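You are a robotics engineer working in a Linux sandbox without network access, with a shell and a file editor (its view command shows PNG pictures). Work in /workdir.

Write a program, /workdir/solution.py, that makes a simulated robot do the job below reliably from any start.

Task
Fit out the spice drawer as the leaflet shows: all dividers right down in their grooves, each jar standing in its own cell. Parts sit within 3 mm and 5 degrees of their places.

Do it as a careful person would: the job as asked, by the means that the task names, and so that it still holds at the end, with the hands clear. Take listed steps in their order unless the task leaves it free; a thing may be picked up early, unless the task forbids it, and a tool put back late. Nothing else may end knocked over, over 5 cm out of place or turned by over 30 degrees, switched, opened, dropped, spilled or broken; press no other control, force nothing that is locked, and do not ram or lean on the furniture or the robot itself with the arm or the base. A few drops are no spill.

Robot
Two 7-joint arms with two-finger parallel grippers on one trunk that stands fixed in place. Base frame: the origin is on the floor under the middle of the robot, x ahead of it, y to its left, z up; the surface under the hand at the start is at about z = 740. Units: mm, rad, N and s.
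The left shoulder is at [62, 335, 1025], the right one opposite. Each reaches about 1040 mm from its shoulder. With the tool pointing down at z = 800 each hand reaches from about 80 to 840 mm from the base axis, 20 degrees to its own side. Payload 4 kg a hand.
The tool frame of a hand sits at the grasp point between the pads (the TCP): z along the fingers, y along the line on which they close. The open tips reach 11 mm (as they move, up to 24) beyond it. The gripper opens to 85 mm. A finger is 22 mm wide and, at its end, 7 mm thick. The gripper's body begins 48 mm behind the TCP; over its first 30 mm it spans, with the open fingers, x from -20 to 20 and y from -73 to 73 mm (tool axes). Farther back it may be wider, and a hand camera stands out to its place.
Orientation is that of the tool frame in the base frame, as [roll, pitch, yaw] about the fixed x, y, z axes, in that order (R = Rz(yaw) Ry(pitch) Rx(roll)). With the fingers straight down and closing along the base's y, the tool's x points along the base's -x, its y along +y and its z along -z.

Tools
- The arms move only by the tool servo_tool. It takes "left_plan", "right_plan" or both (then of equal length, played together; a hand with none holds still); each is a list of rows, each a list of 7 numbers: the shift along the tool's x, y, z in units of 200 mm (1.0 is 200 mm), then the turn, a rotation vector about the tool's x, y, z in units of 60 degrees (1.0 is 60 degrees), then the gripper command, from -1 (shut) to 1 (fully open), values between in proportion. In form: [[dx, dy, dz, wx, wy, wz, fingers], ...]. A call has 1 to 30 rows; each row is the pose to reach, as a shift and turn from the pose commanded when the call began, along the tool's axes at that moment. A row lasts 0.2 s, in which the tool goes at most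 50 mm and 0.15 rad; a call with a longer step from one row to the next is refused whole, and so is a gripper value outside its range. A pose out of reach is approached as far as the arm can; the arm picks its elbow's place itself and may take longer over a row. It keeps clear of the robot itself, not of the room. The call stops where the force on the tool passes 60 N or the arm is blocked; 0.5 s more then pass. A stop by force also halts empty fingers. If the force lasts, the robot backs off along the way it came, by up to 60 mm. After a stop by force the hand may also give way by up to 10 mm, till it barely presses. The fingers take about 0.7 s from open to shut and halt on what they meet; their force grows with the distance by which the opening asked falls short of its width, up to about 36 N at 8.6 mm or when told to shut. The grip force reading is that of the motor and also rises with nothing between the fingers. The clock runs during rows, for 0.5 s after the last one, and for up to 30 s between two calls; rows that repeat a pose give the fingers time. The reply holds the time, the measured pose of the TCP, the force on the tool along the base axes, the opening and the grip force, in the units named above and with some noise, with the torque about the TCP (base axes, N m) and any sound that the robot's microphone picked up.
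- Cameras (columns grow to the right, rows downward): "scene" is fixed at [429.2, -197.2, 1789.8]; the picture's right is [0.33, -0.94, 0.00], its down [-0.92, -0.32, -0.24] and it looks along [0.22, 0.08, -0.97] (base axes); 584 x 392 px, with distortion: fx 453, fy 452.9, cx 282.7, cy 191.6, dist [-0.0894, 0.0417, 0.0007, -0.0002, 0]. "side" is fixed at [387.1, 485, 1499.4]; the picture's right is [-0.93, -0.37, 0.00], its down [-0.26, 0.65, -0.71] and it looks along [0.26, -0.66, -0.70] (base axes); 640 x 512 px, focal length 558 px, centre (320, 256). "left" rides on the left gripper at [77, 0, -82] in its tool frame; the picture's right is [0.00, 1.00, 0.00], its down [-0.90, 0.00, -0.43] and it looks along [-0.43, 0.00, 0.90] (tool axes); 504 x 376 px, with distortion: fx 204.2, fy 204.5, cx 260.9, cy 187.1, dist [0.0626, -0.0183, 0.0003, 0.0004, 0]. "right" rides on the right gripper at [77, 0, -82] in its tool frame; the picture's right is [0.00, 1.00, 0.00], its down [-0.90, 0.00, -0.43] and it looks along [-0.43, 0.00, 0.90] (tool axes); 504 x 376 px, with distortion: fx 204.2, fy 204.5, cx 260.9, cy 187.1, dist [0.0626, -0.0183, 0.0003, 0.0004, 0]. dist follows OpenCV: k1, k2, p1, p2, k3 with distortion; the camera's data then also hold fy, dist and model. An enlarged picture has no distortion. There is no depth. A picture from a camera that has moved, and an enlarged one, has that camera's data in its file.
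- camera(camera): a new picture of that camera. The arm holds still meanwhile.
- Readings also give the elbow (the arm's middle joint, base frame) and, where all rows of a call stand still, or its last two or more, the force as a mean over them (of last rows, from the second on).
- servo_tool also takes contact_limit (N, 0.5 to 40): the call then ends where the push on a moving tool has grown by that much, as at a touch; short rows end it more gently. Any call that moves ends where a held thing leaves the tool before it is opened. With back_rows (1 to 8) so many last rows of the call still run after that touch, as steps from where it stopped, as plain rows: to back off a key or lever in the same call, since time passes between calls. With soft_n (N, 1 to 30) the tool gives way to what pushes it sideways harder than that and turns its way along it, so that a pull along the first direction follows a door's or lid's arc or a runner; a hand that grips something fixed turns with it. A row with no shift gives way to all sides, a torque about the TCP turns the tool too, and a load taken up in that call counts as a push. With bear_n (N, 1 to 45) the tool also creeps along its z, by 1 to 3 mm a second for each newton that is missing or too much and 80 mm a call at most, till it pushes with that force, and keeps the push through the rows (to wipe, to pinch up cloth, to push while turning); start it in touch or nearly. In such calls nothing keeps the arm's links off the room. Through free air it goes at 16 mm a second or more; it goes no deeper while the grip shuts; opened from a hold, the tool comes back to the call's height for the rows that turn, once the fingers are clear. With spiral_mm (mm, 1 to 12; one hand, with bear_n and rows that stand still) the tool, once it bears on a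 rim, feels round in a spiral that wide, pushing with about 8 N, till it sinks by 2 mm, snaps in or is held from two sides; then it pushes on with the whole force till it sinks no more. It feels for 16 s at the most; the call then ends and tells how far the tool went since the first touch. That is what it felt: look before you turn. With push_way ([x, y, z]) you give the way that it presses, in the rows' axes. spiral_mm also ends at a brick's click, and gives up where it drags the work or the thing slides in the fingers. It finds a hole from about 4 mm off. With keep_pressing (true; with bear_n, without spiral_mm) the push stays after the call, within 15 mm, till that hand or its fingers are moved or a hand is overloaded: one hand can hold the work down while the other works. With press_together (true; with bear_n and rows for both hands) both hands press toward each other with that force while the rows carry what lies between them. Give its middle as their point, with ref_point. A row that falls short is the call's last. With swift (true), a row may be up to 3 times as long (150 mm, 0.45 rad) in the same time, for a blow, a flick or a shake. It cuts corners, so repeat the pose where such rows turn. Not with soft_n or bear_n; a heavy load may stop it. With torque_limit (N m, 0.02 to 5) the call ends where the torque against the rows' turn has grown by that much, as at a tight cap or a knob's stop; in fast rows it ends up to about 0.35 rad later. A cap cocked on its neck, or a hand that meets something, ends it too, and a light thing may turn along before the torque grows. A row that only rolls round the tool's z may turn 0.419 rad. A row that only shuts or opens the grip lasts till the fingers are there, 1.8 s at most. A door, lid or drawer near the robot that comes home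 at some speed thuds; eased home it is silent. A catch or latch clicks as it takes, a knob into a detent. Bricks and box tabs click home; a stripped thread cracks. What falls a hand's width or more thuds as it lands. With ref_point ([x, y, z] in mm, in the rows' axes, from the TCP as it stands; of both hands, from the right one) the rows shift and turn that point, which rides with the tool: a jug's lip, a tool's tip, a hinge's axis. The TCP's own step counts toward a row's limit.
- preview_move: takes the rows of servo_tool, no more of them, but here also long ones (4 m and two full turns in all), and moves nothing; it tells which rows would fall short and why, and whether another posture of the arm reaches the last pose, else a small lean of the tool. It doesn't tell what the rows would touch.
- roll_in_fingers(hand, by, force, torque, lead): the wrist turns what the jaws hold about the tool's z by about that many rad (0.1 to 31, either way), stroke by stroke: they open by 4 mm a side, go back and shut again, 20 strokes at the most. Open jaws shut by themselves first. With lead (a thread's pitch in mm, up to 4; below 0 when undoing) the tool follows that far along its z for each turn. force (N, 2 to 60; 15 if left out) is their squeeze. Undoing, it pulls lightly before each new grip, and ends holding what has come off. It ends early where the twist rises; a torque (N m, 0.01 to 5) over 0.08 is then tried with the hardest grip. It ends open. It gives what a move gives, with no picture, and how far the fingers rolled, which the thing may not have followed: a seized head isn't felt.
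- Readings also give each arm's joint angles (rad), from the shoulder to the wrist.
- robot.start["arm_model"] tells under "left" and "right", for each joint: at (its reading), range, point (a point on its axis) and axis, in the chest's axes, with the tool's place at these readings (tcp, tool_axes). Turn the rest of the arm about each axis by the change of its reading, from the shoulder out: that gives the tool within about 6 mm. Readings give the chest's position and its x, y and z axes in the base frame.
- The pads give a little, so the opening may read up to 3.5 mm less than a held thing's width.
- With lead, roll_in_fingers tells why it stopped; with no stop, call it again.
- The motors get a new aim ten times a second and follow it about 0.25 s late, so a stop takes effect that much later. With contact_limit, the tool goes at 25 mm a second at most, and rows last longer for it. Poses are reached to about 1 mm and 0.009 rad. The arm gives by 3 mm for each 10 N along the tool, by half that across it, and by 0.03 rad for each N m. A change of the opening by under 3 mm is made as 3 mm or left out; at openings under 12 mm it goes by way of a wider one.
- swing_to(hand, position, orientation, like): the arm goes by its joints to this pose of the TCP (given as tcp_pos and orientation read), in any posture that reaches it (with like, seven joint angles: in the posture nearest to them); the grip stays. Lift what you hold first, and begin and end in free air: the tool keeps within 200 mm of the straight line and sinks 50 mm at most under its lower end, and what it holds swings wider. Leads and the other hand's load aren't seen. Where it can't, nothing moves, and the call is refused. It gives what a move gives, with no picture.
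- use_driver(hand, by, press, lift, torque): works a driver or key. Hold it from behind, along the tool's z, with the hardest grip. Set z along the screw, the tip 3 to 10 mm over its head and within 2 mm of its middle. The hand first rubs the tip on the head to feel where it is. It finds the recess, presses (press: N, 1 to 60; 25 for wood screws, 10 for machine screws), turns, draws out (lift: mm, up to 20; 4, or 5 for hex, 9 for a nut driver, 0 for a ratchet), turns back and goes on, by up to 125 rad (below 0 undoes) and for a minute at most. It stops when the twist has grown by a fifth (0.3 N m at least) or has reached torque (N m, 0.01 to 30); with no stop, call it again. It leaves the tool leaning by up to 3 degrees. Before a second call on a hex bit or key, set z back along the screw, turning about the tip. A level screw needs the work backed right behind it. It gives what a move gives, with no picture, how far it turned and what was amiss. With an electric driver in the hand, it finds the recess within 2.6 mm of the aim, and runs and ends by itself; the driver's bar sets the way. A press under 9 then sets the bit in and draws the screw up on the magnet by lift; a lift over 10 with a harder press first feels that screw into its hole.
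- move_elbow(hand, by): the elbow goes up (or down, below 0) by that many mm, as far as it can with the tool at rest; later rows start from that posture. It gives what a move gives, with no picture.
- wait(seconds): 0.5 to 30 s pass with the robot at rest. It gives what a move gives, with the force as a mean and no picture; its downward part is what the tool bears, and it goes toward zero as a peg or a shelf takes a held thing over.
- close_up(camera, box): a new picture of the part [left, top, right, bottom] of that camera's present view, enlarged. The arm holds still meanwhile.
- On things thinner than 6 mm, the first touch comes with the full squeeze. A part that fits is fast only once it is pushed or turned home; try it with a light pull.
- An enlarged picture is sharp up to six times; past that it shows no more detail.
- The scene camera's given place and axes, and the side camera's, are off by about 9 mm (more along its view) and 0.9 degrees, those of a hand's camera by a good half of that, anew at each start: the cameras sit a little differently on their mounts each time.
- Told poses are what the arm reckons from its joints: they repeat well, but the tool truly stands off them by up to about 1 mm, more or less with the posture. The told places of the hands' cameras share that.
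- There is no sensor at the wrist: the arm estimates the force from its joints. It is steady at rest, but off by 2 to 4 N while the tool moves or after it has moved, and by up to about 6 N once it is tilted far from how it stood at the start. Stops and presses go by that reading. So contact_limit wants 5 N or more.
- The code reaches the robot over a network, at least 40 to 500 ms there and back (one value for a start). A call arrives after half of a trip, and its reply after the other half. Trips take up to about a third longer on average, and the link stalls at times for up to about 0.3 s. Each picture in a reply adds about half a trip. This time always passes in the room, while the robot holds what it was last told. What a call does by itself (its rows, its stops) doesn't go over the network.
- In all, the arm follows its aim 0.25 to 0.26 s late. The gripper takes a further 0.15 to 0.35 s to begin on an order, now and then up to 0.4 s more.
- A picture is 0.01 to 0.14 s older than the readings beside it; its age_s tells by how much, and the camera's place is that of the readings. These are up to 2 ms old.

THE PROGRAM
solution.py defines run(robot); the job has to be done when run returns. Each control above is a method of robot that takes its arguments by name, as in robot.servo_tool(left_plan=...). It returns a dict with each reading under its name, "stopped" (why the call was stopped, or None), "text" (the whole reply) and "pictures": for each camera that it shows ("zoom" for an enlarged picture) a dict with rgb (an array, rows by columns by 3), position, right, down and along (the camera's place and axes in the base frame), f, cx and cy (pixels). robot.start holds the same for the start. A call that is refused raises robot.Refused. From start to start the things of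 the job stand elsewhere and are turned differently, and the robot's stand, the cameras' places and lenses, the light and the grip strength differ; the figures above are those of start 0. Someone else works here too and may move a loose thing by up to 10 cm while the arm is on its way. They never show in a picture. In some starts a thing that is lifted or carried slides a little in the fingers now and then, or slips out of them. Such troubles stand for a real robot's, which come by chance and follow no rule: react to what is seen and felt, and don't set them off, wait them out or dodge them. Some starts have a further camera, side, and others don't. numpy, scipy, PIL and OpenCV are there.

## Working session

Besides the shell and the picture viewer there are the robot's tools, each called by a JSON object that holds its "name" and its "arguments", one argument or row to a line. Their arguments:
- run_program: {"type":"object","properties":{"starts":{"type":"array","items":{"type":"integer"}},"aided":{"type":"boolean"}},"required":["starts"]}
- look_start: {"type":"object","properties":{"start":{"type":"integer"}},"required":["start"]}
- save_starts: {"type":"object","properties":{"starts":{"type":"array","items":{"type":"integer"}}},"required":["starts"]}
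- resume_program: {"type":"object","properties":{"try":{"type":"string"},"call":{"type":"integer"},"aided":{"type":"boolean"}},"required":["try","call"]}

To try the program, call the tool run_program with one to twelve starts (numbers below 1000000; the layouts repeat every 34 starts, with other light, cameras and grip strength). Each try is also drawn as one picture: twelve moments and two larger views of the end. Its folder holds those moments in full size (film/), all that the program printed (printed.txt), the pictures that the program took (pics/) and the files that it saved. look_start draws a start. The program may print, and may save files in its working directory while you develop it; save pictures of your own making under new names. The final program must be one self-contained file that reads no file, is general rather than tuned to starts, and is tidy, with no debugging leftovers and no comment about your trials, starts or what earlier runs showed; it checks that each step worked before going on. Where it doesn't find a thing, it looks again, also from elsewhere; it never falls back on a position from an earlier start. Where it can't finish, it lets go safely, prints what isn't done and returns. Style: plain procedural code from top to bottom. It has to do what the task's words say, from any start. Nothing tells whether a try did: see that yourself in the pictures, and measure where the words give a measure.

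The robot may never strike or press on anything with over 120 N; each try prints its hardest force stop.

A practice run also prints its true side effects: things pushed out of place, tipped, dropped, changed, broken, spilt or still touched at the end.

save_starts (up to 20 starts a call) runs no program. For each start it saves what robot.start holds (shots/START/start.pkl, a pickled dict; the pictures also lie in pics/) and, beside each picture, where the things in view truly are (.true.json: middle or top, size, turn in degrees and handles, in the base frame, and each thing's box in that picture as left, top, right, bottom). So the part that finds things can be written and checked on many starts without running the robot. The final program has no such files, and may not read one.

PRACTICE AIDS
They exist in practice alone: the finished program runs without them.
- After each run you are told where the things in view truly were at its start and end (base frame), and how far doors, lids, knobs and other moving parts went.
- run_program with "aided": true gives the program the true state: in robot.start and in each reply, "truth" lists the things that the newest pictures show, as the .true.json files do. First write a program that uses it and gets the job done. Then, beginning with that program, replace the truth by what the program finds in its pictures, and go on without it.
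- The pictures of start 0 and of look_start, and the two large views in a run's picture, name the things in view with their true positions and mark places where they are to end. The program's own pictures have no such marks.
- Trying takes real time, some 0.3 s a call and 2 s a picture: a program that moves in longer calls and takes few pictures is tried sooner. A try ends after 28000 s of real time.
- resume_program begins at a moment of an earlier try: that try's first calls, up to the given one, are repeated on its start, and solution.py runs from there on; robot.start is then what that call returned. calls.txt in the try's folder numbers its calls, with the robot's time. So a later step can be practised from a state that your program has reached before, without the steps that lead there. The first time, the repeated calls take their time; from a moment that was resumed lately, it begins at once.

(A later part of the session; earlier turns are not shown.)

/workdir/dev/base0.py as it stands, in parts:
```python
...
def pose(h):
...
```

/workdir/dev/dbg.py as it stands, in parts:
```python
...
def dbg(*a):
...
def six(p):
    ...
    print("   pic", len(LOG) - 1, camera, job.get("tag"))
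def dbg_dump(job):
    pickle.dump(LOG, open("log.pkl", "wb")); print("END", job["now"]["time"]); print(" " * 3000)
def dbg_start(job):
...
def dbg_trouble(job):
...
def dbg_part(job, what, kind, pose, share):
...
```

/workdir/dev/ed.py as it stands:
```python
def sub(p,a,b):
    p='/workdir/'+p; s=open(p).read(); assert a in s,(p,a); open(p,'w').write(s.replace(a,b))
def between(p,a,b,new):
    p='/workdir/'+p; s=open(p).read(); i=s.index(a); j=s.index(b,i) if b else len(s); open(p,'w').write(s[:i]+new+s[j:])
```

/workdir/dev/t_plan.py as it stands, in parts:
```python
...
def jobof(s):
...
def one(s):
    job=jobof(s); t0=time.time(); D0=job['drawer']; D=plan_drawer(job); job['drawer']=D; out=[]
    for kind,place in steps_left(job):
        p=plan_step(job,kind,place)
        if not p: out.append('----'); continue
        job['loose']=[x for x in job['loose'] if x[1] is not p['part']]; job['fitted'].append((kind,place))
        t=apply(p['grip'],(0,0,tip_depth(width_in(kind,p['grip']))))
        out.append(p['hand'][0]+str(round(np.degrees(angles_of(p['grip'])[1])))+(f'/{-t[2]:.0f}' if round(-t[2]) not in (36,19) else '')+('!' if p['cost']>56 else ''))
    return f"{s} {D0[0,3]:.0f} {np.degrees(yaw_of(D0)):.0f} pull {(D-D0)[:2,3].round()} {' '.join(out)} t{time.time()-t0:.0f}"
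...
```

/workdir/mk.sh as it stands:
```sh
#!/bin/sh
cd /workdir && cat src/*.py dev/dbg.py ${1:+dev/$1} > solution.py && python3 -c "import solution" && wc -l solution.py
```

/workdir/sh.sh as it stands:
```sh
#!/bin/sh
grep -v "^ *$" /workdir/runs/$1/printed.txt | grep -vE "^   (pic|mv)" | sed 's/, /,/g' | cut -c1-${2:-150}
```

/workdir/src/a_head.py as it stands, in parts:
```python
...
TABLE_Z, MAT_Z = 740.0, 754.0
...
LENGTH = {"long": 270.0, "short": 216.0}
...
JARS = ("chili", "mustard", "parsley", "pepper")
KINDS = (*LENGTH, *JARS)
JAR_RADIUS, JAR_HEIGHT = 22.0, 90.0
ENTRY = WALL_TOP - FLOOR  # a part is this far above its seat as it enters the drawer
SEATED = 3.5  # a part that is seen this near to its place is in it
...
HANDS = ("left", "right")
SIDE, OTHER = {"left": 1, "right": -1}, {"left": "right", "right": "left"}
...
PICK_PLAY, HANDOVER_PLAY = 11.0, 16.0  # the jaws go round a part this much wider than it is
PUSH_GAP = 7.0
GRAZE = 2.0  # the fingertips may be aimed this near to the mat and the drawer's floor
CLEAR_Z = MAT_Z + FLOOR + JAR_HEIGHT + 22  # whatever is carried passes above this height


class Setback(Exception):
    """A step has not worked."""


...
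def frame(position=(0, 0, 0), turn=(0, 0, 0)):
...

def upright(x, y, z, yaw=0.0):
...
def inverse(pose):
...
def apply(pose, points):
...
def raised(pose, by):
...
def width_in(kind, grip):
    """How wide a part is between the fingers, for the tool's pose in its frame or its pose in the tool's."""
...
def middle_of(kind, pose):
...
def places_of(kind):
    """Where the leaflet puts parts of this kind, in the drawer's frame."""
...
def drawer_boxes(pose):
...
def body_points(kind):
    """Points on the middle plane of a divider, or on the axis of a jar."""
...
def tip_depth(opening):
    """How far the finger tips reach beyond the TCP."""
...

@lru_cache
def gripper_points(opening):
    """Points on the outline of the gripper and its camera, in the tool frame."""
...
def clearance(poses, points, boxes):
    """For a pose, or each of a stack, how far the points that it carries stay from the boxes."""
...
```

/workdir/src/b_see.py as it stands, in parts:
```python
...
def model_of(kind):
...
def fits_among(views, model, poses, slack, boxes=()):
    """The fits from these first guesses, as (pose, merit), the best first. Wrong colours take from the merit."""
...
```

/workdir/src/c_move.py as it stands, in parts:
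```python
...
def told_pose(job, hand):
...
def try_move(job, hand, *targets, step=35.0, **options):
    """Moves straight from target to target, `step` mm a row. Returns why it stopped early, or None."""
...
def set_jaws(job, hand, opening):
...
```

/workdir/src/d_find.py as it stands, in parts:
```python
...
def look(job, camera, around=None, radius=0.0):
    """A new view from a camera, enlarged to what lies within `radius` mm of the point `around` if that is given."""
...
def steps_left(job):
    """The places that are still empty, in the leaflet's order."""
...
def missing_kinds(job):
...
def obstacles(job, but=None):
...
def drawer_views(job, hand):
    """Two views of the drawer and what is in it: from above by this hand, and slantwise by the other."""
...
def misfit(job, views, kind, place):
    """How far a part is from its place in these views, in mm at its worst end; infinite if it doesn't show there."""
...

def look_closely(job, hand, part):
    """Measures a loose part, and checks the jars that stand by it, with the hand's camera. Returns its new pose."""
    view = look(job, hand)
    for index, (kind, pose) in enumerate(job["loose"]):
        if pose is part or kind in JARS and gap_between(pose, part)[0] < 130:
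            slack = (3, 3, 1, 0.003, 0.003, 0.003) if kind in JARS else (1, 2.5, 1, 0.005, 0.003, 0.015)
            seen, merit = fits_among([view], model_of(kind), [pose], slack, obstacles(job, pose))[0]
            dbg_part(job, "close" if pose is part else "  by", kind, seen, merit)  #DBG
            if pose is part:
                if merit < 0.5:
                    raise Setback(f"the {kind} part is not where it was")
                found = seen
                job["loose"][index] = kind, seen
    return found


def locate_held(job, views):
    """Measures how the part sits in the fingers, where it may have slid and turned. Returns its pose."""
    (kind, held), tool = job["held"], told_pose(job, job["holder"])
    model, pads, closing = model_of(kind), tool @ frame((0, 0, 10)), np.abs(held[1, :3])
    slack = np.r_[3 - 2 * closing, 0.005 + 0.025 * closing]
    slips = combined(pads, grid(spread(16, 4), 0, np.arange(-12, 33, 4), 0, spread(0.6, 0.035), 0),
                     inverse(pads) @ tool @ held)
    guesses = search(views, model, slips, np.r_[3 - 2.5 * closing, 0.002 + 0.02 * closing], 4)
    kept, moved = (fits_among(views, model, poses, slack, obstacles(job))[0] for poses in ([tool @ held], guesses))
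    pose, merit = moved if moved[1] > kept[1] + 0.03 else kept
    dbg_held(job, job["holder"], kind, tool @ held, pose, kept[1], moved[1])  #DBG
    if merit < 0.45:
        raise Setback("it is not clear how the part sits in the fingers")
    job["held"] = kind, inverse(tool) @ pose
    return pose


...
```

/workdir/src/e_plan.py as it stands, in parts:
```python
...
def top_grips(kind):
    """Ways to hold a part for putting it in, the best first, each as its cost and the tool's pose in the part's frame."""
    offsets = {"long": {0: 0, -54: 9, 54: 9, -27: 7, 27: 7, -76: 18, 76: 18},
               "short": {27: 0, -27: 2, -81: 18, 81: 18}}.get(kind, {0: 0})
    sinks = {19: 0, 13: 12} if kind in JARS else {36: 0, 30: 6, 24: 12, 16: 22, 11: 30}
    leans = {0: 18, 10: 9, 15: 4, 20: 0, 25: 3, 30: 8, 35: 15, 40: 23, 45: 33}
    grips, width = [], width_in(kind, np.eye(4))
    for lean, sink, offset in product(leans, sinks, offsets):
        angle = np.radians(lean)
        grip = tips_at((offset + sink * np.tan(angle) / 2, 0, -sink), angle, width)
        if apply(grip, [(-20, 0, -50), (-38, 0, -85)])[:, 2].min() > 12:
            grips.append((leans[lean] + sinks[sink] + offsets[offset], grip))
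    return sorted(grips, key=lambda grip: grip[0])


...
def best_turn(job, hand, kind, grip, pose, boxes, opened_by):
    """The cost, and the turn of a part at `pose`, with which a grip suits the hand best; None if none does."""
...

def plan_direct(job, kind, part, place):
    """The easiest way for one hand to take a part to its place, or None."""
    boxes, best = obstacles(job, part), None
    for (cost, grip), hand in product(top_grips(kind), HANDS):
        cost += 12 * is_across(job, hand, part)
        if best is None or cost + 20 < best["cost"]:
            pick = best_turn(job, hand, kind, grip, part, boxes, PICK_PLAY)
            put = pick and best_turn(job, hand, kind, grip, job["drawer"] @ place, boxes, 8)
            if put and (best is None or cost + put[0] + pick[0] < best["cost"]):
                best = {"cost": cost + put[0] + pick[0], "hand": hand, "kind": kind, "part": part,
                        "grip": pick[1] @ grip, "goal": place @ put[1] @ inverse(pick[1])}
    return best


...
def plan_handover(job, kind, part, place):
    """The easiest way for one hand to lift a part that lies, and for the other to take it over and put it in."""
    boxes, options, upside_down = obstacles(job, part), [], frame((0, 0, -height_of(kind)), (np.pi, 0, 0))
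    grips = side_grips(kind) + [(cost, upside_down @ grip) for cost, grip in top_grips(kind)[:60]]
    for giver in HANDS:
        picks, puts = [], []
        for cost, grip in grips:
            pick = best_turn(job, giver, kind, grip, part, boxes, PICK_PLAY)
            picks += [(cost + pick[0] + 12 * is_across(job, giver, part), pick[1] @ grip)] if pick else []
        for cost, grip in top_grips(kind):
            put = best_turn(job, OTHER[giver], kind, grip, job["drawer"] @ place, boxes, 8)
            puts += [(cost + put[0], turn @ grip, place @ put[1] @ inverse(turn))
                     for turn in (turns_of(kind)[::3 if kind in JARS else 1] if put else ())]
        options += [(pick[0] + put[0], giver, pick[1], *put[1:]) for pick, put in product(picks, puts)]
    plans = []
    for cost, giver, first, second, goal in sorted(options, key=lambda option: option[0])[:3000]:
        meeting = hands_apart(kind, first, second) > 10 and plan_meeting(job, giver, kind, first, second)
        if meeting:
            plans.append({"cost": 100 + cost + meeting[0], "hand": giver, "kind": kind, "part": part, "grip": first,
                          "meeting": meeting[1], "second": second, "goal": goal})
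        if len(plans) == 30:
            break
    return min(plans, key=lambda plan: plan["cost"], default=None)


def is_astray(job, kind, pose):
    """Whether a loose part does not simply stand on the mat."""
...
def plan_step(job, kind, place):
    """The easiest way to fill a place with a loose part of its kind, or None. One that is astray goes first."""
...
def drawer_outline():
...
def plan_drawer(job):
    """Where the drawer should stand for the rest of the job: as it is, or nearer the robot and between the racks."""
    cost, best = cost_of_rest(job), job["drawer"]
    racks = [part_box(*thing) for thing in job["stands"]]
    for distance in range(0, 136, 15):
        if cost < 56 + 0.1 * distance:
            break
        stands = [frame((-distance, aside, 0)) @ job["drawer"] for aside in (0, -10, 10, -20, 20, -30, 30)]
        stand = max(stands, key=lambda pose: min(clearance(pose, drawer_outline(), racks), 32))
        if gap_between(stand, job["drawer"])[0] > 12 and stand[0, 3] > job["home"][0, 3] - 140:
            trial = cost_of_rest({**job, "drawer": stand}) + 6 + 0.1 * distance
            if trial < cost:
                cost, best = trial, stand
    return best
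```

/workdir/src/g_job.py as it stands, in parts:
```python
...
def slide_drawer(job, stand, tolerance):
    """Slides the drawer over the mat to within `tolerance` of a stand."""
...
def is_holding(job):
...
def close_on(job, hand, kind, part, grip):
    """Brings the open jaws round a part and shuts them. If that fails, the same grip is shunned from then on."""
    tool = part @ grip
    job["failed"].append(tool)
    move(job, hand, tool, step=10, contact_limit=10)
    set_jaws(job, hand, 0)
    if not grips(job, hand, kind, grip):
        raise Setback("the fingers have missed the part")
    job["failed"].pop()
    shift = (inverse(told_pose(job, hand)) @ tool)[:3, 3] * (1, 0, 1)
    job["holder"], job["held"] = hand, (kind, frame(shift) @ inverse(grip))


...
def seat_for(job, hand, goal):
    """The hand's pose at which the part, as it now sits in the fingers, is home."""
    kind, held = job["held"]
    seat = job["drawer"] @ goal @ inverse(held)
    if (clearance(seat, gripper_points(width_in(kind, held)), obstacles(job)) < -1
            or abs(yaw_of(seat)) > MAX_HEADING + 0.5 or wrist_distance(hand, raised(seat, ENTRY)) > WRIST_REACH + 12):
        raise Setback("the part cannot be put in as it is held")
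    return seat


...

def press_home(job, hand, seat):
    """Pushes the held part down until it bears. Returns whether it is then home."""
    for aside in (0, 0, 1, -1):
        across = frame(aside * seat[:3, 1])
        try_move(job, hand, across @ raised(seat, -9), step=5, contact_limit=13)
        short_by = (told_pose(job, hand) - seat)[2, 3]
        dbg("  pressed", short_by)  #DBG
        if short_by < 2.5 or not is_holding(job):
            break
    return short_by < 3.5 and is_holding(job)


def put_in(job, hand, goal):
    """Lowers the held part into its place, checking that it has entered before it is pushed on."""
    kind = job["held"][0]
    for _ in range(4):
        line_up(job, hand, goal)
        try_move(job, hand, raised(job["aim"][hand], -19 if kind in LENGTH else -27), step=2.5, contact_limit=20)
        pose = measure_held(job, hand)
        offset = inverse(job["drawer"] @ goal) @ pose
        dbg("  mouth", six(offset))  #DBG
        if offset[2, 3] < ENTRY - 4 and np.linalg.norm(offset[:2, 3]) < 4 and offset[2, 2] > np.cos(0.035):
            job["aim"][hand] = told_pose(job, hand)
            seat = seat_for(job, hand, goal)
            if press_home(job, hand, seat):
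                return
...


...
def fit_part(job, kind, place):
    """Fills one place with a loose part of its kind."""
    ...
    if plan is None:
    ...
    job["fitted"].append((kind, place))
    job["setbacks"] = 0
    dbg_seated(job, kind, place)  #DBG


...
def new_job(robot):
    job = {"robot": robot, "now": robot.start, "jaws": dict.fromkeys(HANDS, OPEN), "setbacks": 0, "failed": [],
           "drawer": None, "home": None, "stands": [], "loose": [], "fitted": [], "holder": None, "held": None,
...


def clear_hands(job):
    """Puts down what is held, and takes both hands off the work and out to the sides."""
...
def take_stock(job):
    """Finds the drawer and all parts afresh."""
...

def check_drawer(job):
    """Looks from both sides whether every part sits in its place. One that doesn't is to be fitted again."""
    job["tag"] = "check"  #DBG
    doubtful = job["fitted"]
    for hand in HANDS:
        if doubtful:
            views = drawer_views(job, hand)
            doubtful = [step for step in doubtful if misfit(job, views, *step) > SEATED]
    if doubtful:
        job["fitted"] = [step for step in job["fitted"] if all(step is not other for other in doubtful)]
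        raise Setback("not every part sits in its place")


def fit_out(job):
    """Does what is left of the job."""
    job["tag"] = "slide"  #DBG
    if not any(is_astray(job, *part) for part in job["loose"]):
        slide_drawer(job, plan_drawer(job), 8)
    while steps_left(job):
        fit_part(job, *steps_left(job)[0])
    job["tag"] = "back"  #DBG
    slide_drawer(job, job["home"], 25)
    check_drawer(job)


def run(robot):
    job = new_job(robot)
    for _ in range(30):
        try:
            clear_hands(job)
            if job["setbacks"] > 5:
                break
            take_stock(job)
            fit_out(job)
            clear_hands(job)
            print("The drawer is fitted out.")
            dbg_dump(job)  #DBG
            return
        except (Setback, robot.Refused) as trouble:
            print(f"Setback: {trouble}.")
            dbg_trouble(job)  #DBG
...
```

{"name": "resume_program", "arguments": {
  "try": "016_start31",
  "call": 463,
  "aided": true
}}

```text
start 31: the program ran to its end; ended at 1026 s after 18 calls; force stops 0; side effects: spice pepper is still touched; picture: runs/017_start31/film.png
truly, at the start (base frame, mm): spice drawer middle [645.0, -93.0, 800.0], turned -89.0 degrees; long divider middle [635.0, 107.0, 782.0], turned 1.0 degrees; long divider middle [634.0, 150.0, 782.0], turned 1.0 degrees; long divider middle [633.0, 193.0, 782.0], turned 1.0 degrees; short divider middle [644.0, -293.0, 782.0], turned 1.0 degrees; short divider middle [645.0, -336.0, 782.0], turned 1.0 degrees; short divider middle [646.0, -379.0, 782.0], turned 1.0 degrees; short divider middle [647.0, -422.0, 782.0], turned 1.0 degrees; chili jar middle [745.0, 262.0, 799.0], turned -109.0 degrees; mustard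 jar middle [678.0, 252.0, 799.0], turned -73.0 degrees; parsley jar middle [593.0, 258.0, 799.0], turned -85.0 degrees; pepper jar middle [518.0, 257.0, 799.0], turned -73.0 degrees; spice drawer kit board middle [640.0, -93.0, 754.0], turned -89.0 degrees
truly, at the end (base frame, mm): spice drawer middle [645.0, -92.0, 800.0], turned -89.0 degrees; long divider middle [719.0, -91.0, 794.0], turned 91.0 degrees; long divider middle [665.0, -92.0, 794.0], turned -89.0 degrees; long divider middle [611.0, -93.0, 794.0], turned -89.0 degrees; short divider middle [665.0, -119.0, 794.0], turned 1.0 degrees; short divider middle [663.0, -11.0, 794.0], turned 1.0 degrees; short divider middle [664.0, -65.0, 794.0], turned 1.0 degrees; short divider middle [648.0, -382.0, 782.0], turned 1.0 degrees; chili jar middle [743.0, 19.0, 811.0], turned -168.0 degrees; mustard jar middle [623.0, 211.0, 776.0], turned -91.0 degrees; parsley jar middle [594.0, 258.0, 799.0], turned -85.0 degrees; pepper jar middle [517.0, 256.0, 923.0], turned -73.0 degrees; spice drawer kit board middle [640.0, -93.0, 754.0], turned -89.0 degrees
1009.0 [514. 255. 846.] 54.8 0.0 None None [([518.0, 257.0, 799.0], 0)]
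1010.7 [515. 255. 847.] 43.3 39.0 None None [([517.0, 256.0, 799.0], 0)]
1012.0 [515. 255. 872.] 43.3 37.9 None None [([517.0, 256.0, 824.0], 0)]
1012.9 [515. 255. 881.] 43.3 37.5 None None [([517.0, 256.0, 833.0], 0)]
1013.8 [515. 254. 891.] 43.3 38.3 None None [([517.0, 256.0, 844.0], 0)]
1014.7 [515. 254. 901.] 43.3 37.9 None None [([517.0, 256.0, 854.0], 0)]
1015.6 [515. 254. 911.] 43.3 37.7 None None [([517.0, 256.0, 863.0], 0)]
1016.5 [515. 255. 921.] 43.3 38.1 None None [([517.0, 256.0, 873.0], 0)]
1017.5 [515. 255. 932.] 43.3 37.8 None None [([518.0, 256.0, 884.0], 0)]
1018.4 [515. 255. 942.] 43.3 38.2 None None [([517.0, 256.0, 894.0], 0)]
1019.2 [515. 254. 951.] 43.3 38.0 None None [([517.0, 256.0, 903.0], 0)]
1020.1 [515. 255. 961.] 43.3 38.3 None None [([517.0, 256.0, 913.0], 0)]
1021.0 [515. 255. 971.] 43.3 38.1 None None [([517.0, 256.0, 923.0], 0)]
1022.3 [515. 255. 971.] 43.3 38.6 None None [([517.0, 256.0, 924.0], 0)]
1023.5 [515. 255. 971.] 43.3 38.2 None None [([517.0, 256.0, 923.0], 0)]
1024.7 [515. 255. 971.] 43.3 38.3 None None [([517.0, 256.0, 923.0], 0)]
1026.2 [515. 255. 971.] 43.3 38.1 None None [([517.0, 256.0, 923.0], 0)]
```

```bash
cd /workdir/dev && export OMP_NUM_THREADS=1 && cat > t_why.py <<'EOF'
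from t_plan import *
for s in map(int,sys.argv[1:]):
    job=jobof(s); D=job['drawer']; print('==',s,six(D))
    for k,p in job['loose']:
        if k in LENGTH: print('  ',k,six(p)[[0,1,5]], 'rel', (p-D)[:2,3], 'gap', round(clearance(p,body_points(k),obstacles(job,p)),1), 'to drawer', round(clearance(p,body_points(k),drawer_boxes(D)),1))
    for kind,place in steps_left(job)[:7]:
        p=plan_step(job,kind,place)
        job['loose']=[x for x in job['loose'] if x[1] is not p['part']]; job['fitted'].append((kind,place))
        print('  ',kind,p['part'][:2,3],round(p['cost']),apply(p['grip'],(0,0,tip_depth(6))))
EOF
python3 t_why.py 19 22 10 11 27
```

```text
== 19 [660.   -26.35 754.    -0.    -0.   -91.  ]
   long [637. 193.   2.] rel [-23.   219.35] gap 40.0 to drawer 56.3
   long [635. 236.   2.] rel [-25.   262.35] gap 40.0 to drawer 99.2
   long [633. 279.   2.] rel [-27.   305.35] gap 29.4 to drawer 142.2
   short [ 653. -206.    2.] rel [  -7.   -179.65] gap 30.7 to drawer 30.7
   short [ 655. -249.    2.] rel [  -5.   -222.65] gap 40.0 to drawer 73.3
   short [ 656. -292.    2.] rel [  -4.   -265.65] gap 40.0 to drawer 115.6
   short [ 658. -335.    2.] rel [  -2.   -308.65] gap 40.0 to drawer 158.5
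   long [633. 279.] 39 [-48.54   0.   -30.  ]
   long [635. 236.] 30 [  5.46   0.   -30.  ]
   long [637. 193.] 24 [  6.55   0.   -36.  ]
   short [ 656. -292.] 35 [ 31.02   0.   -30.  ]
   short [ 658. -335.] 34 [ 31.02   0.   -30.  ]
   short [ 655. -249.] 34 [ 31.02   0.   -30.  ]
   short [ 653. -206.] 52 [ 29.   0. -11.]
== 22 [ 619.   -112.35  754.     -0.     -0.    -91.  ]
   long [600.  72.   0.] rel [-19.   184.35] gap 25.1 to drawer 25.1
   long [599. 115.   0.] rel [-20.   227.35] gap 40.0 to drawer 68.1
   long [599. 158.   0.] rel [-20.   270.35] gap 40.0 to drawer 111.1
   short [ 602. -328.    0.] rel [ -17.   -215.65] gap 40.0 to drawer 61.0
   short [ 602. -371.    0.] rel [ -17.   -258.65] gap 40.0 to drawer 103.9
   short [ 603. -414.    0.] rel [ -16.   -301.65] gap 40.0 to drawer 146.9
   short [ 603. -457.    0.] rel [ -16.   -344.65] gap 40.0 to drawer 189.8
   long [599. 115.] 34 [  6.99   0.   -30.  ]
   long [599. 158.] 33 [-47.45   0.   -36.  ]
   long [600.  72.] 54 [  2.   0. -11.]
   short [ 602. -328.] 32 [ 31.02   0.   -30.  ]
   short [ 602. -371.] 32 [ 31.02   0.   -30.  ]
   short [ 603. -414.] 32 [ 31.02   0.   -30.  ]
   short [ 603. -457.] 31 [ 31.02   0.   -30.  ]
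== 10 [627.26 -80.92 754.     0.     0.   175.  ]
   long [638. 162.   3.] rel [ 10.74 242.92] gap 40.1 to drawer 90.0
   long [635. 205.   3.] rel [  7.74 285.92] gap 40.1 to drawer 132.6
   long [632. 248.   3.] rel [  4.74 328.92] gap 23.5 to drawer 175.2
   short [ 661. -237.    3.] rel [  33.74 -156.08] gap 22.0 to drawer 22.0
   short [ 663. -280.    3.] rel [  35.74 -199.08] gap 40.0 to drawer 64.9
   short [ 666. -323.    3.] rel [  38.74 -242.08] gap 40.0 to drawer 107.9
   short [ 668. -366.    3.] rel [  40.74 -285.08] gap 40.0 to drawer 151.0
   long [635. 205.] 29 [  5.46   0.   -30.  ]
   long [638. 162.] 23 [  6.55   0.   -36.  ]
   long [632. 248.] 31 [-47.45   0.   -36.  ]
   short [ 663. -280.] 37 [ 31.02   0.   -30.  ]
   short [ 666. -323.] 36 [ 31.02   0.   -30.  ]
   short [ 668. -366.] 35 [ 31.02   0.   -30.  ]
   short [ 661. -237.] 45 [-24.09   0.   -16.  ]
== 11 [608.3   16.99 754.     0.     0.     2.  ]
   long [585. 155.   2.] rel [-23.3  138.01] gap 21.7 to drawer 21.7
   long [583. 198.   2.] rel [-25.3  181.01] gap 40.0 to drawer 64.8
   long [582. 241.   2.] rel [-26.3  224.01] gap 40.0 to drawer 107.8
   short [ 597. -245.    2.] rel [ -11.3  -261.99] gap 40.0 to drawer 125.4
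   short [ 598. -288.    2.] rel [ -10.3  -304.99] gap 40.0 to drawer 168.4
   short [ 599. -331.    2.] rel [  -9.3  -347.99] gap 40.0 to drawer 211.5
   short [ 600. -374.    2.] rel [  -8.3  -390.99] gap 40.0 to drawer 254.5
   long [583. 198.] 25 [  5.46   0.   -30.  ]
   long [582. 241.] 26 [-20.45   0.   -36.  ]Traceback (most recent call last):
  File "/workdir/dev/t_why.py", line 8, in <module>
    job['loose']=[x for x in job['loose'] if x[1] is not p['part']]; job['fitted'].append((kind,place))
                                                         ~^^^^^^^^
TypeError: 'NoneType' object is not subscriptable
```

```bash
cd /workdir && python3 - <<'EOF'
import sys; sys.path.insert(0,'dev')
from ed import *
sub('src/e_plan.py','''    sinks = {19: 0, 13: 12} if kind in JARS else {36: 0, 30: 6, 24: 12, 16: 22, 11: 30}''','''    sinks = {31: 0, 19: 14} if kind in JARS else {36: 0, 30: 6, 24: 16, 16: 36, 11: 46}''')
sub('src/e_plan.py','''@lru_cache
def turns_of(kind):''','''def hover_of(kind, grip):
    """How far above its seat a part is let go: the fingers on a jar stop at the rim, and it slides down its cell."""
    if kind not in JARS:
        return 0.0
    return max(0, ENTRY - JAR_HEIGHT + 4.5 - apply(grip, gripper_points(2 * JAR_RADIUS))[:, 2].min())


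@lru_cache
def turns_of(kind):''')
sub('src/e_plan.py','''def plan_direct(job, kind, part, place):''','''def best_put(job, hand, kind, grip, place, boxes):
    return best_turn(job, hand, kind, grip, raised(job["drawer"] @ place, hover_of(kind, grip)), boxes, 8)


def plan_direct(job, kind, part, place):''')
sub('src/e_plan.py','''pick and best_turn(job, hand, kind, grip, job["drawer"] @ place, boxes, 8)''','''pick and best_put(job, hand, kind, grip, place, boxes)''')
sub('src/e_plan.py','''best_turn(job, OTHER[giver], kind, grip, job["drawer"] @ place, boxes, 8)''','''best_put(job, OTHER[giver], kind, grip, place, boxes)''')
sub('src/e_plan.py','''min(clearance(pose, drawer_outline(), racks), 32))''','''min(clearance(pose, drawer_outline(), racks), 38))''')
sub('src/g_job.py','''    set_jaws(job, hand, 0)
    if not grips''','''    set_jaws(job, hand, max(0, width_in(kind, grip) - SQUEEZE))
    if not grips''')
sub('src/a_head.py','''PUSH_GAP = 7.0''','''SQUEEZE = 6.5  # and are then told to shut to this much less than its width
PUSH_GAP = 7.0''')
sub('src/g_job.py','''    if (clearance(seat, gripper_points(width_in(kind, held)), obstacles(job)) < -1
''','''    lowest = raised(seat, hover_of(kind, inverse(held)))
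    if (clearance(lowest, gripper_points(width_in(kind, held)), obstacles(job)) < -1
''')
between('src/g_job.py','def press_home','def put_in','''def press_home(job, hand, seat):
    """Pushes the held part down until it bears, or as far as the fingers fit. Returns whether it has got there."""
    hover = hover_of(job["held"][0], inverse(job["held"][1]))
    for aside in (0, 0, 1, -1):
        across = frame(aside * seat[:3, 1])
        try_move(job, hand, across @ raised(seat, hover or -9), step=5, contact_limit=13)
        short_by = (told_pose(job, hand) - seat)[2, 3] - hover
        dbg("  pressed", short_by, hover)  #DBG
        if short_by < 2.5 or not is_holding(job):
            break
    return short_by < 3.5 and is_holding(job)


''')
EOF
cd dev && sed -i 's/not in (36,19)/not in (36,31,30)/' t_plan.py && export OMP_NUM_THREADS=1 && time python3 t_plan.py
```

```text
0 609 -2 pull [0. 0.] l20 l20 l20 r15 r15 r15 r15 l20 l20 l20 l20 t2
1 724 -89 pull [-45.   0.] r20 l25 l25 r15 r15 r15 r15 l20 l25 l30 r20 t13
2 690 -79 pull [0. 0.] l25 l20 l20 r15 r15 r15 r15 l20 l20 l30 l35 t3
3 690 174 pull [-30.   0.] l20 l20 l20 r25/24 r15 r15 r15 l25 l20 l20 l20 t6
4 688 96 pull [-15. -20.] l20 l30 r20 r15 r15 r15 r15 l30 l20 l20 l20 t9
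5 558 -93 pull [0. 0.] l20 l20 l25 r15 r15 r15 r15 l20 l20 l20 l20 t2
6 715 -88 pull [-30.   0.] l25 l20 l20 r15 r15 r15 r15 l20 l20 l25 l30 t7
7 713 -91 pull [-30.   0.] r20 l25 l20 r15 r15 r15 r15 l20 l25 l30 l35 t10
8 713 -89 pull [-45.   0.] l25 l20 l20 r15 r15 r15 r15 l20 l20 l25 l30 t11
9 675 -90 pull [0. 0.] r20 l25 l20 r15 r15 r15 r15 l20 l25 l30 r20 t3
10 627 175 pull [0. 0.] l20 l20 l20 r15 r15 r15 r20/24 l30 l25 l20 l20 t3
11 608 2 pull [-30. -30.] l20 l20 l20 r15 r15 r15 r15 l20 l20 l20 l20 t9
12 772 -86 pull [-105.    0.] l25 l20 l20 r15 r15 r15 r15 l20 l20 l25 l30 t26
13 706 -9 pull [-15.   0.] l20 l20 l30 r15 r15 r15 r25/24 l20 l20 l20 l25 t4
14 737 -4 pull [-60. -30.] l20 l20 l20 r15 r15 r15 r25/24 l25 l20 l20 l20 t12
15 720 -89 pull [-45.   0.] r20 l25 l20 r15 r15 r15 r15 l20 l25 l30 r20 t13
16 735 -89 pull [-45.   0.] r20 r20 l20 r15 r15 r15 r15 l25 l30 r25 r20 t16
17 711 -87 pull [-45. -10.] l25 l20 l20 r15 r15 r15 r15 l20 l20 l25 l30 t11
18 752 -89 pull [-75.   0.] l25 l20 l25 r15 r15 r15 r15 l20 l20 l20 l25 t18
19 660 -91 pull [-15.  10.] l20 l20 l20 r15 r15 r15 r15 l20 l20 l20 l20 t3
20 659 -89 pull [0. 0.] r20 l25 l20 r15 r15 r15 r15 l20 l25 l30 l35 t3
21 591 85 pull [0. 0.] l20 l20 l20 r15 r15 r15 r15 l20 l20 l20 l20 t2
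22 619 -91 pull [  0. -20.] l20 l20 l20 r15 r15 r15 r15 l20 l20 l25 l30 t5
23 624 -167 pull [0. 0.] l25 l20 l20 r15 r15 r15 r15 l35 l30 l25 l20 t3
24 668 -89 pull [0. 0.] r20 l20 l10 r15 r15 r15 r15 l20 l20 l25 l30 t3
25 540 172 pull [0. 0.] l20 l20 l20 r15 r15 r15 r15 l25 l20 l20 l20 t2
26 755 -91 pull [-90.   0.] l25 l20 l20 r15 r15 r15 r15 l20 l20 l25 l30 t21
27 684 -91 pull [0. 0.] l25 l20 l20 r20/24 r15 r15 r15 l20 l20 l20 l25 t3
28 606 88 pull [0. 0.] l20 l20 l20 r15 r15 r15 r15 l20 l20 l20 l20 t2
29 727 -87 pull [-45.   0.] l25 l20 l20 r15 r15 r15 r15 l20 l20 l25 l30 t11
30 604 -89 pull [0. 0.] l25 l20 l20 r15 r15 r15 r15 l20 l20 l25 l30 t2
31 665 -89 pull [0. 0.] r20 l20 l20 r15 r15 r15 r15 l20 l20 l25 l30 t3
32 623 -90 pull [0. 0.] l20 l20 l20 r15 r15 r15 r15 l20 l20 l20 l25 t2
33 690 -173 pull [-60.   0.] l20 l20 l20 r15 r15 r15 r15 l30 l25 l20 l20 t11
real	2m14.074s
user	4m12.097s
sys	0m0.072s
```

```bash
cd /workdir && python3 - <<'EOF'
import sys; sys.path.insert(0,'dev')
from ed import *
sub('src/a_head.py','JAR_HEIGHT + 22  #','JAR_HEIGHT + 28  #')
between('src/d_find.py','def look_closely','def locate_held','''def look_closely(job, hand, kind, part):
    """Measures a loose part with the camera of the hand that is above it. Returns its new pose."""
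    slack = (3, 3, 1, 0.003, 0.003, 0.003) if kind in JARS else (1, 2.5, 1, 0.005, 0.003, 0.015)
    seen, merit = fits_among([look(job, hand)], model_of(kind), [part], slack, obstacles(job, part))[0]
    dbg_part(job, "close", kind, seen, merit)  #DBG
    if merit < 0.5:
        raise Setback(f"the {kind} part is not where it was")
    job["loose"] = [(name, seen if pose is part else pose) for name, pose in job["loose"]]
    return seen


''')
sub('src/g_job.py','look_closely(job, hand, part)','look_closely(job, hand, kind, part)')
between('src/g_job.py','def check_drawer',None,'''def check_drawer(job):
    """Looks from both sides whether every part sits in its place.

    One that doesn't is to be fitted again, unless it is a long divider, which the short ones hold down.
    """
    job["tag"] = "check"  #DBG
    doubtful = job["fitted"]
    for hand in HANDS:
        if doubtful:
            views = drawer_views(job, hand)
            doubtful = [step for step in doubtful if misfit(job, views, *step) > SEATED]
    if doubtful:
        job["fitted"] = [step for step in job["fitted"]
                         if step[0] == "long" or all(step is not other for other in doubtful)]
        raise Setback(f"a {doubtful[0][0]} part does not sit in its place")


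def fit_out(job):
    """Does what is left of the job, beginning with a fresh look at everything."""
    clear_hands(job)
    take_stock(job)
    job["tag"] = "slide"  #DBG
    if not missing_kinds(job) and not any(is_astray(job, *part) for part in job["loose"]):
        slide_drawer(job, plan_drawer(job), 8)
    while steps_left(job):
        fit_part(job, *steps_left(job)[0])
    job["tag"] = "back"  #DBG
    slide_drawer(job, job["home"], 25)
    check_drawer(job)
    clear_hands(job)


def slide_back(job):
    if job["home"] is not None:
        slide_drawer(job, job["home"], 25)


def attempt(job, work):
    """Does a piece of work. Returns whether it got through."""
    try:
        work(job)
    except (Setback, job["robot"].Refused) as trouble:
        print(f"Setback: {trouble}.")
        dbg_trouble(job)  #DBG
        job["setbacks"] += 1
        return False
    return True


def run(robot):
    job = new_job(robot)
    while job["setbacks"] < MAX_SETBACKS:
        if attempt(job, fit_out):
            print("The drawer is fitted out.")
            dbg_dump(job)  #DBG
            return
    if attempt(job, clear_hands):
        attempt(job, slide_back)
    attempt(job, clear_hands)
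    left = [kind + (" jar" if kind in JARS else " divider") for kind, _ in steps_left(job)]
    print("Not done:", ", ".join(left) or "sliding the drawer back and checking it")
    dbg_dump(job)  #DBG
''')
sub('src/a_head.py','''

class Setback''','''MAX_SETBACKS = 6  # in a row, with no further part fitted


class Setback''')
sub('src/g_job.py','''    job["setbacks"] = 0
''','''    if len(job["fitted"]) > job["most fitted"]:
        job["most fitted"], job["setbacks"] = len(job["fitted"]), 0
''')
sub('src/g_job.py','''"setbacks": 0, "failed": [],''','''"setbacks": 0, "most fitted": 0, "failed": [],''')
EOF
cat > dev/score.py <<'EOF'
"""score.py RUN... : end state from the last truth in the log (aided) """
from lib import *
EOF
ls runs/016_start37; ./mk.sh plain.py
```

```text
calls.txt
film
film.png
log.pkl
pics
printed.txt
solution.py
1646 solution.py
```

```bash
cd /workdir && python3 - <<'EOF'
import sys; sys.path.insert(0,'dev')
from ed import *
sub('dev/dbg.py','''def dbg_dump(job):
''','''def dbg_final(ts):
    d = [t for t in ts if t["name"] == "spice drawer"]
    if not d: return print("FINAL no drawer")
    D = upright(*d[0]["centre"][:2], MAT_Z, np.radians(d[0]["yaw"])) @ frame((0, 20, 0))
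    parts = [(t["name"].split()[0], np.array(t["centre"], float), t) for t in ts if t["name"].split()[0] in KINDS]
    def offs(D):
        return [min((apply(inverse(D), c) - middle_of(k, p) for p in places_of(k)), key=np.linalg.norm) for k, c, t in parts]
    def f(x):
        o = offs(D @ upright(x[0], x[1], 0, x[2] / 100))
        return [v[1] if k == "long" else v[0] for v, (k, c, t) in zip(o, parts) if k in LENGTH and np.linalg.norm(v) < 6] + list(x * (1, 1, 0.7))
    x = least_squares(f, np.zeros(3)).x
    o = offs(D @ upright(x[0], x[1], 0, x[2] / 100))
    worst = max(np.linalg.norm(v) for v in o)
    print("FINAL", "OK" if len(o) == 11 and worst < 3 and max(t["tilt"] for k, c, t in parts) < 4 else "BAD", len(o), " ".join(f"{k[0]}{np.linalg.norm(v):.1f}" + (f"/t{t['tilt']}" if t["tilt"] else "") for v, (k, c, t) in zip(o, parts)))
def dbg_dump(job):
    if job.get("truth"): dbg_final(job["robot"].camera(camera="scene")["truth"])
''')
EOF
cat > sum.sh <<'EOF'
#!/bin/sh
for r in /workdir/runs/$1_*; do echo "=== $(basename $r) $(grep -c SEATED $r/printed.txt) seated $(grep -E '^END' $r/printed.txt)"; /workdir/sh.sh $(basename $r) ${2:-170} | grep -E "^(TROUBLE|Setback|INJ|FINAL|Not|Trace|.*Error|.*MEET|SWING)"; done
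EOF
chmod +x sum.sh; ./mk.sh plain.py
```

```text
1661 solution.py
```

{"name": "run_program", "arguments": {
  "starts": [32,33,10,15,31,45,53,56],
  "aided": true
}}

```text
start 32: the program ran to its end; ended at 835 s after 382 calls; force stops 0; side effects: none; picture: runs/018_start32/film.png
truly, at the start (base frame, mm): spice drawer middle [603.0, -78.0, 800.0], turned -90.0 degrees; long divider middle [597.0, 122.0, 782.0], turned 0.0 degrees; long divider middle [596.0, 165.0, 782.0], turned 0.0 degrees; long divider middle [596.0, 208.0, 782.0], turned 0.0 degrees; short divider middle [600.0, -278.0, 782.0], turned 0.0 degrees; short divider middle [600.0, -321.0, 782.0], turned 0.0 degrees; short divider middle [600.0, -364.0, 782.0], turned 0.0 degrees; short divider middle [601.0, -407.0, 782.0], turned 0.0 degrees; chili jar middle [709.0, 275.0, 799.0], turned -110.0 degrees; mustard jar middle [632.0, 292.0, 799.0], turned -113.0 degrees; parsley jar middle [557.0, 274.0, 799.0], turned -86.0 degrees; pepper jar middle [481.0, 273.0, 799.0], turned -74.0 degrees; spice drawer kit board middle [598.0, -78.0, 754.0], turned -90.0 degrees
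truly, at the end (base frame, mm): spice drawer middle [603.0, -78.0, 800.0], turned -90.0 degrees; long divider middle [569.0, -78.0, 794.0], turned -89.0 degrees; long divider middle [677.0, -77.0, 794.0], turned -90.0 degrees; long divider middle [623.0, -77.0, 794.0], turned -89.0 degrees; short divider middle [624.0, -104.0, 794.0], turned 0.0 degrees; short divider middle [623.0, -51.0, 794.0], turned 1.0 degrees; short divider middle [622.0, 4.0, 794.0], turned 0.0 degrees; short divider middle [624.0, -158.0, 794.0], turned 0.0 degrees; chili jar middle [704.0, 30.0, 811.0], turned -107.0 degrees; mustard jar middle [704.0, -24.0, 811.0], turned -158.0 degrees; parsley jar middle [705.0, -77.0, 811.0], turned -148.0 degrees; pepper jar middle [705.0, -130.0, 811.0], turned -122.0 degrees

start 33: the program ran to its end; ended at 1349 s after 559 calls; force stops 0; side effects: none; picture: runs/018_start33/film.png
truly, at the start (base frame, mm): spice drawer middle [688.0, -66.0, 800.0], turned -173.0 degrees; long divider middle [692.0, 130.0, 782.0], turned 3.0 degrees; long divider middle [690.0, 173.0, 782.0], turned 3.0 degrees; long divider middle [687.0, 216.0, 782.0], turned 3.0 degrees; short divider middle [713.0, -269.0, 782.0], turned 3.0 degrees; short divider middle [715.0, -312.0, 782.0], turned 3.0 degrees; short divider middle [717.0, -355.0, 782.0], turned 3.0 degrees; short divider middle [720.0, -398.0, 782.0], turned 3.0 degrees; chili jar middle [798.0, 288.0, 799.0], turned -107.0 degrees; mustard jar middle [722.0, 284.0, 799.0], turned -95.0 degrees; parsley jar middle [646.0, 280.0, 799.0], turned -83.0 degrees; pepper jar middle [570.0, 276.0, 799.0], turned -71.0 degrees; spice drawer kit board middle [702.0, -69.0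, 754.0], turned -87.0 degrees
truly, at the end (base frame, mm): spice drawer middle [682.0, -69.0, 800.0], turned -175.0 degrees; long divider middle [684.0, -88.0, 794.0], turned 4.0 degrees; long divider middle [688.0, -142.0, 794.0], turned 4.0 degrees; long divider middle [679.0, -34.0, 794.0], turned 4.0 degrees; short divider middle [710.0, -86.0, 794.0], turned 95.0 degrees; short divider middle [764.0, -81.0, 794.0], turned 95.0 degrees; short divider middle [657.0, -90.0, 794.0], turned 95.0 degrees; short divider middle [603.0, -94.0, 794.0], turned 95.0 degrees; chili jar middle [798.0, -161.0, 811.0], turned -90.0 degrees; mustard jar middle [745.0, -163.0, 811.0], turned -129.0 degrees; parsley jar middle [690.0, -167.0, 811.0], turned -105.0 degrees; pepper jar middle [638.0, -172.0, 811.0], turned -97.0 degrees

start 10: the program ran to its end; ended at 668 s after 345 calls; force stops 0; side effects: none; picture: runs/018_start10/film.png
truly, at the start (base frame, mm): spice drawer middle [629.0, -61.0, 800.0], turned 175.0 degrees; long divider middle [638.0, 162.0, 782.0], turned 3.0 degrees; long divider middle [635.0, 205.0, 782.0], turned 3.0 degrees; long divider middle [632.0, 248.0, 782.0], turned 3.0 degrees; short divider middle [661.0, -237.0, 782.0], turned 3.0 degrees; short divider middle [663.0, -280.0, 782.0], turned 3.0 degrees; short divider middle [666.0, -323.0, 782.0], turned 3.0 degrees; short divider middle [668.0, -366.0, 782.0], turned 3.0 degrees; chili jar middle [731.0, 322.0, 799.0], turned -80.0 degrees; mustard jar middle [667.0, 316.0, 799.0], turned -95.0 degrees; parsley jar middle [591.0, 311.0, 799.0], turned -83.0 degrees; pepper jar middle [507.0, 287.0, 799.0], turned -4.0 degrees; spice drawer kit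 board middle [649.0, -38.0, 754.0], turned -87.0 degrees
truly, at the end (base frame, mm): spice drawer middle [630.0, -61.0, 800.0], turned 175.0 degrees; long divider middle [628.0, -81.0, 794.0], turned -5.0 degrees; long divider middle [623.0, -135.0, 794.0], turned -5.0 degrees; long divider middle [633.0, -27.0, 794.0], turned -5.0 degrees; short divider middle [547.0, -74.0, 794.0], turned 85.0 degrees; short divider middle [655.0, -83.0, 794.0], turned 85.0 degrees; short divider middle [709.0, -88.0, 794.0], turned 85.0 degrees; short divider middle [601.0, -78.0, 794.0], turned 85.0 degrees; chili jar middle [730.0, -172.0, 811.0], turned -114.0 degrees; mustard jar middle [676.0, -167.0, 811.0], turned -119.0 degrees; parsley jar middle [623.0, -162.0, 811.0], turned -115.0 degrees; pepper jar middle [568.0, -157.0, 811.0], turned -44.0 degrees

start 15: the program ran to its end; ended at 1290 s after 513 calls; force stops 0; side effects: none; picture: runs/018_start15/film.png
truly, at the start (base frame, mm): spice drawer middle [700.0, -106.0, 800.0], turned -89.0 degrees; long divider middle [692.0, 93.0, 782.0], turned 1.0 degrees; long divider middle [692.0, 136.0, 782.0], turned 1.0 degrees; long divider middle [691.0, 179.0, 782.0], turned 1.0 degrees; short divider middle [697.0, -307.0, 782.0], turned 1.0 degrees; short divider middle [698.0, -350.0, 782.0], turned 1.0 degrees; short divider middle [698.0, -393.0, 782.0], turned 1.0 degrees; short divider middle [699.0, -436.0, 782.0], turned 1.0 degrees; chili jar middle [800.0, 233.0, 799.0], turned 3.0 degrees; mustard jar middle [728.0, 246.0, 799.0], turned -97.0 degrees; parsley jar middle [652.0, 245.0, 799.0], turned -85.0 degrees; pepper jar middle [559.0, 252.0, 799.0], turned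 -140.0 degrees; spice drawer kit board middle [695.0, -107.0, 754.0], turned -89.0 degrees
truly, at the end (base frame, mm): spice drawer middle [699.0, -107.0, 800.0], turned -90.0 degrees; long divider middle [773.0, -107.0, 794.0], turned 90.0 degrees; long divider middle [665.0, -107.0, 794.0], turned -90.0 degrees; long divider middle [719.0, -107.0, 794.0], turned -90.0 degrees; short divider middle [719.0, -26.0, 794.0], turned 0.0 degrees; short divider middle [719.0, -80.0, 794.0], turned 0.0 degrees; short divider middle [719.0, -134.0, 794.0], turned 0.0 degrees; short divider middle [719.0, -188.0, 794.0], turned 0.0 degrees; chili jar middle [800.0, 234.0, 799.0], turned 8.0 degrees; mustard jar middle [728.0, 246.0, 799.0], turned -97.0 degrees; parsley jar middle [652.0, 245.0, 799.0], turned -85.0 degrees; pepper jar middle [559.0, 252.0, 799.0], turned -140.0 degrees

start 31: the program ran to its end; ended at 764 s after 400 calls; force stops 0; side effects: none; picture: runs/018_start31/film.png
truly, at the start (base frame, mm): spice drawer middle [645.0, -93.0, 800.0], turned -89.0 degrees; long divider middle [635.0, 107.0, 782.0], turned 1.0 degrees; long divider middle [634.0, 150.0, 782.0], turned 1.0 degrees; long divider middle [633.0, 193.0, 782.0], turned 1.0 degrees; short divider middle [644.0, -293.0, 782.0], turned 1.0 degrees; short divider middle [645.0, -336.0, 782.0], turned 1.0 degrees; short divider middle [646.0, -379.0, 782.0], turned 1.0 degrees; short divider middle [647.0, -422.0, 782.0], turned 1.0 degrees; chili jar middle [745.0, 262.0, 799.0], turned -109.0 degrees; mustard jar middle [678.0, 252.0, 799.0], turned -73.0 degrees; parsley jar middle [593.0, 258.0, 799.0], turned -85.0 degrees; pepper jar middle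 [518.0, 257.0, 799.0], turned -73.0 degrees; spice drawer kit board middle [640.0, -93.0, 754.0], turned -89.0 degrees
truly, at the end (base frame, mm): spice drawer middle [635.0, -89.0, 800.0], turned -89.0 degrees; long divider middle [709.0, -87.0, 794.0], turned 91.0 degrees; long divider middle [655.0, -88.0, 794.0], turned -89.0 degrees; long divider middle [601.0, -89.0, 794.0], turned -89.0 degrees; short divider middle [655.0, -61.0, 794.0], turned 1.0 degrees; short divider middle [653.0, -7.0, 794.0], turned 1.0 degrees; short divider middle [656.0, -115.0, 794.0], turned 1.0 degrees; short divider middle [656.0, -170.0, 794.0], turned 1.0 degrees; chili jar middle [735.0, 21.0, 811.0], turned -113.0 degrees; mustard jar middle [734.0, -32.0, 811.0], turned -133.0 degrees; parsley jar middle [738.0, -87.0, 811.0], turned -133.0 degrees; pepper jar middle [738.0, -139.0, 811.0], turned -121.0 degrees

start 45: the program ran to its end; ended at 599 s after 362 calls; force stops 0; side effects: none; picture: runs/018_start45/film.png
truly, at the start (base frame, mm): spice drawer middle [609.0, -3.0, 800.0], turned 2.0 degrees; long divider middle [585.0, 155.0, 782.0], turned 2.0 degrees; long divider middle [583.0, 198.0, 782.0], turned 2.0 degrees; long divider middle [582.0, 241.0, 782.0], turned 2.0 degrees; short divider middle [597.0, -245.0, 782.0], turned 2.0 degrees; short divider middle [598.0, -288.0, 782.0], turned 2.0 degrees; short divider middle [599.0, -331.0, 782.0], turned 2.0 degrees; short divider middle [600.0, -374.0, 782.0], turned 2.0 degrees; chili jar middle [694.0, 310.0, 799.0], turned -108.0 degrees; mustard jar middle [618.0, 308.0, 799.0], turned -96.0 degrees; parsley jar middle [549.0, 315.0, 799.0], turned 155.0 degrees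; pepper jar middle [466.0, 303.0, 799.0], turned -72.0 degrees; spice drawer kit board middle [591.0, -45.0, 754.0], turned -88.0 degrees
truly, at the end (base frame, mm): spice drawer middle [608.0, -17.0, 800.0], turned 2.0 degrees; long divider middle [610.0, -50.0, 794.0], turned 2.0 degrees; long divider middle [606.0, 57.0, 794.0], turned 2.0 degrees; long divider middle [608.0, 4.0, 794.0], turned 2.0 degrees; short divider middle [689.0, 7.0, 794.0], turned 92.0 degrees; short divider middle [581.0, 3.0, 794.0], turned 92.0 degrees; short divider middle [527.0, 1.0, 794.0], turned 92.0 degrees; short divider middle [634.0, 5.0, 794.0], turned 92.0 degrees; chili jar middle [498.0, 80.0, 811.0], turned -108.0 degrees; mustard jar middle [550.0, 82.0, 811.0], turned -111.0 degrees; parsley jar middle [603.0, 84.0, 811.0], turned 134.0 degrees; pepper jar middle [658.0, 87.0, 811.0], turned -76.0 degrees

start 53: the program ran to its end; ended at 724 s after 368 calls; force stops 0; side effects: none; picture: runs/018_start53/film.png
truly, at the start (base frame, mm): spice drawer middle [640.0, -26.0, 800.0], turned -91.0 degrees; long divider middle [637.0, 193.0, 782.0], turned 2.0 degrees; long divider middle [635.0, 236.0, 782.0], turned 2.0 degrees; long divider middle [633.0, 279.0, 782.0], turned 2.0 degrees; short divider middle [653.0, -206.0, 782.0], turned 2.0 degrees; short divider middle [655.0, -249.0, 782.0], turned 2.0 degrees; short divider middle [656.0, -292.0, 782.0], turned 2.0 degrees; short divider middle [658.0, -335.0, 782.0], turned 2.0 degrees; chili jar middle [745.0, 350.0, 799.0], turned -108.0 degrees; mustard jar middle [669.0, 347.0, 799.0], turned -96.0 degrees; parsley jar middle [593.0, 344.0, 799.0], turned -84.0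 degrees; pepper jar middle [515.0, 326.0, 799.0], turned 156.0 degrees; spice drawer kit board middle [645.0, -6.0, 754.0], turned -88.0 degrees
truly, at the end (base frame, mm): spice drawer middle [628.0, -20.0, 800.0], turned -90.0 degrees; long divider middle [702.0, -21.0, 794.0], turned -90.0 degrees; long divider middle [648.0, -20.0, 794.0], turned -90.0 degrees; long divider middle [594.0, -20.0, 794.0], turned -90.0 degrees; short divider middle [647.0, -101.0, 794.0], turned 0.0 degrees; short divider middle [648.0, 7.0, 794.0], turned 0.0 degrees; short divider middle [649.0, 61.0, 794.0], turned 0.0 degrees; short divider middle [647.0, -47.0, 794.0], turned 0.0 degrees; chili jar middle [730.0, 87.0, 811.0], turned -61.0 degrees; mustard jar middle [729.0, 34.0, 811.0], turned -165.0 degrees; parsley jar middle [730.0, -21.0, 811.0], turned -139.0 degrees; pepper jar middle [729.0, -74.0, 811.0], turned 103.0 degrees

start 56: the program ran to its end; ended at 1567 s after 630 calls; force stops 0; side effects: none; picture: runs/018_start56/film.png
truly, at the start (base frame, mm): spice drawer middle [599.0, -112.0, 800.0], turned -91.0 degrees; long divider middle [600.0, 72.0, 782.0], turned 0.0 degrees; long divider middle [599.0, 115.0, 782.0], turned 0.0 degrees; long divider middle [599.0, 158.0, 782.0], turned 0.0 degrees; short divider middle [602.0, -328.0, 782.0], turned 0.0 degrees; short divider middle [602.0, -371.0, 782.0], turned 0.0 degrees; short divider middle [603.0, -414.0, 782.0], turned 0.0 degrees; short divider middle [603.0, -457.0, 782.0], turned 0.0 degrees; chili jar middle [713.0, 225.0, 799.0], turned -110.0 degrees; mustard jar middle [637.0, 224.0, 799.0], turned -98.0 degrees; parsley jar middle [561.0, 224.0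, 799.0], turned -86.0 degrees; pepper jar middle [467.0, 237.0, 799.0], turned 8.0 degrees; spice drawer kit board middle [601.0, -128.0, 754.0], turned -90.0 degrees
truly, at the end (base frame, mm): spice drawer middle [599.0, -127.0, 800.0], turned -91.0 degrees; long divider middle [565.0, -126.0, 794.0], turned -91.0 degrees; long divider middle [619.0, -127.0, 794.0], turned -91.0 degrees; long divider middle [673.0, -128.0, 794.0], turned -91.0 degrees; short divider middle [620.0, -46.0, 794.0], turned -1.0 degrees; short divider middle [619.0, -100.0, 794.0], turned -1.0 degrees; short divider middle [618.0, -154.0, 794.0], turned -1.0 degrees; short divider middle [617.0, -207.0, 794.0], turned -1.0 degrees; chili jar middle [1040.0, 79.0, 762.0], turned -7.0 degrees; mustard jar middle [637.0, 224.0, 799.0], turned -98.0 degrees; parsley jar middle [561.0, 224.0, 799.0], turned -86.0 degrees; pepper jar middle [467.0, 237.0, 799.0], turned 8.0 degrees
```

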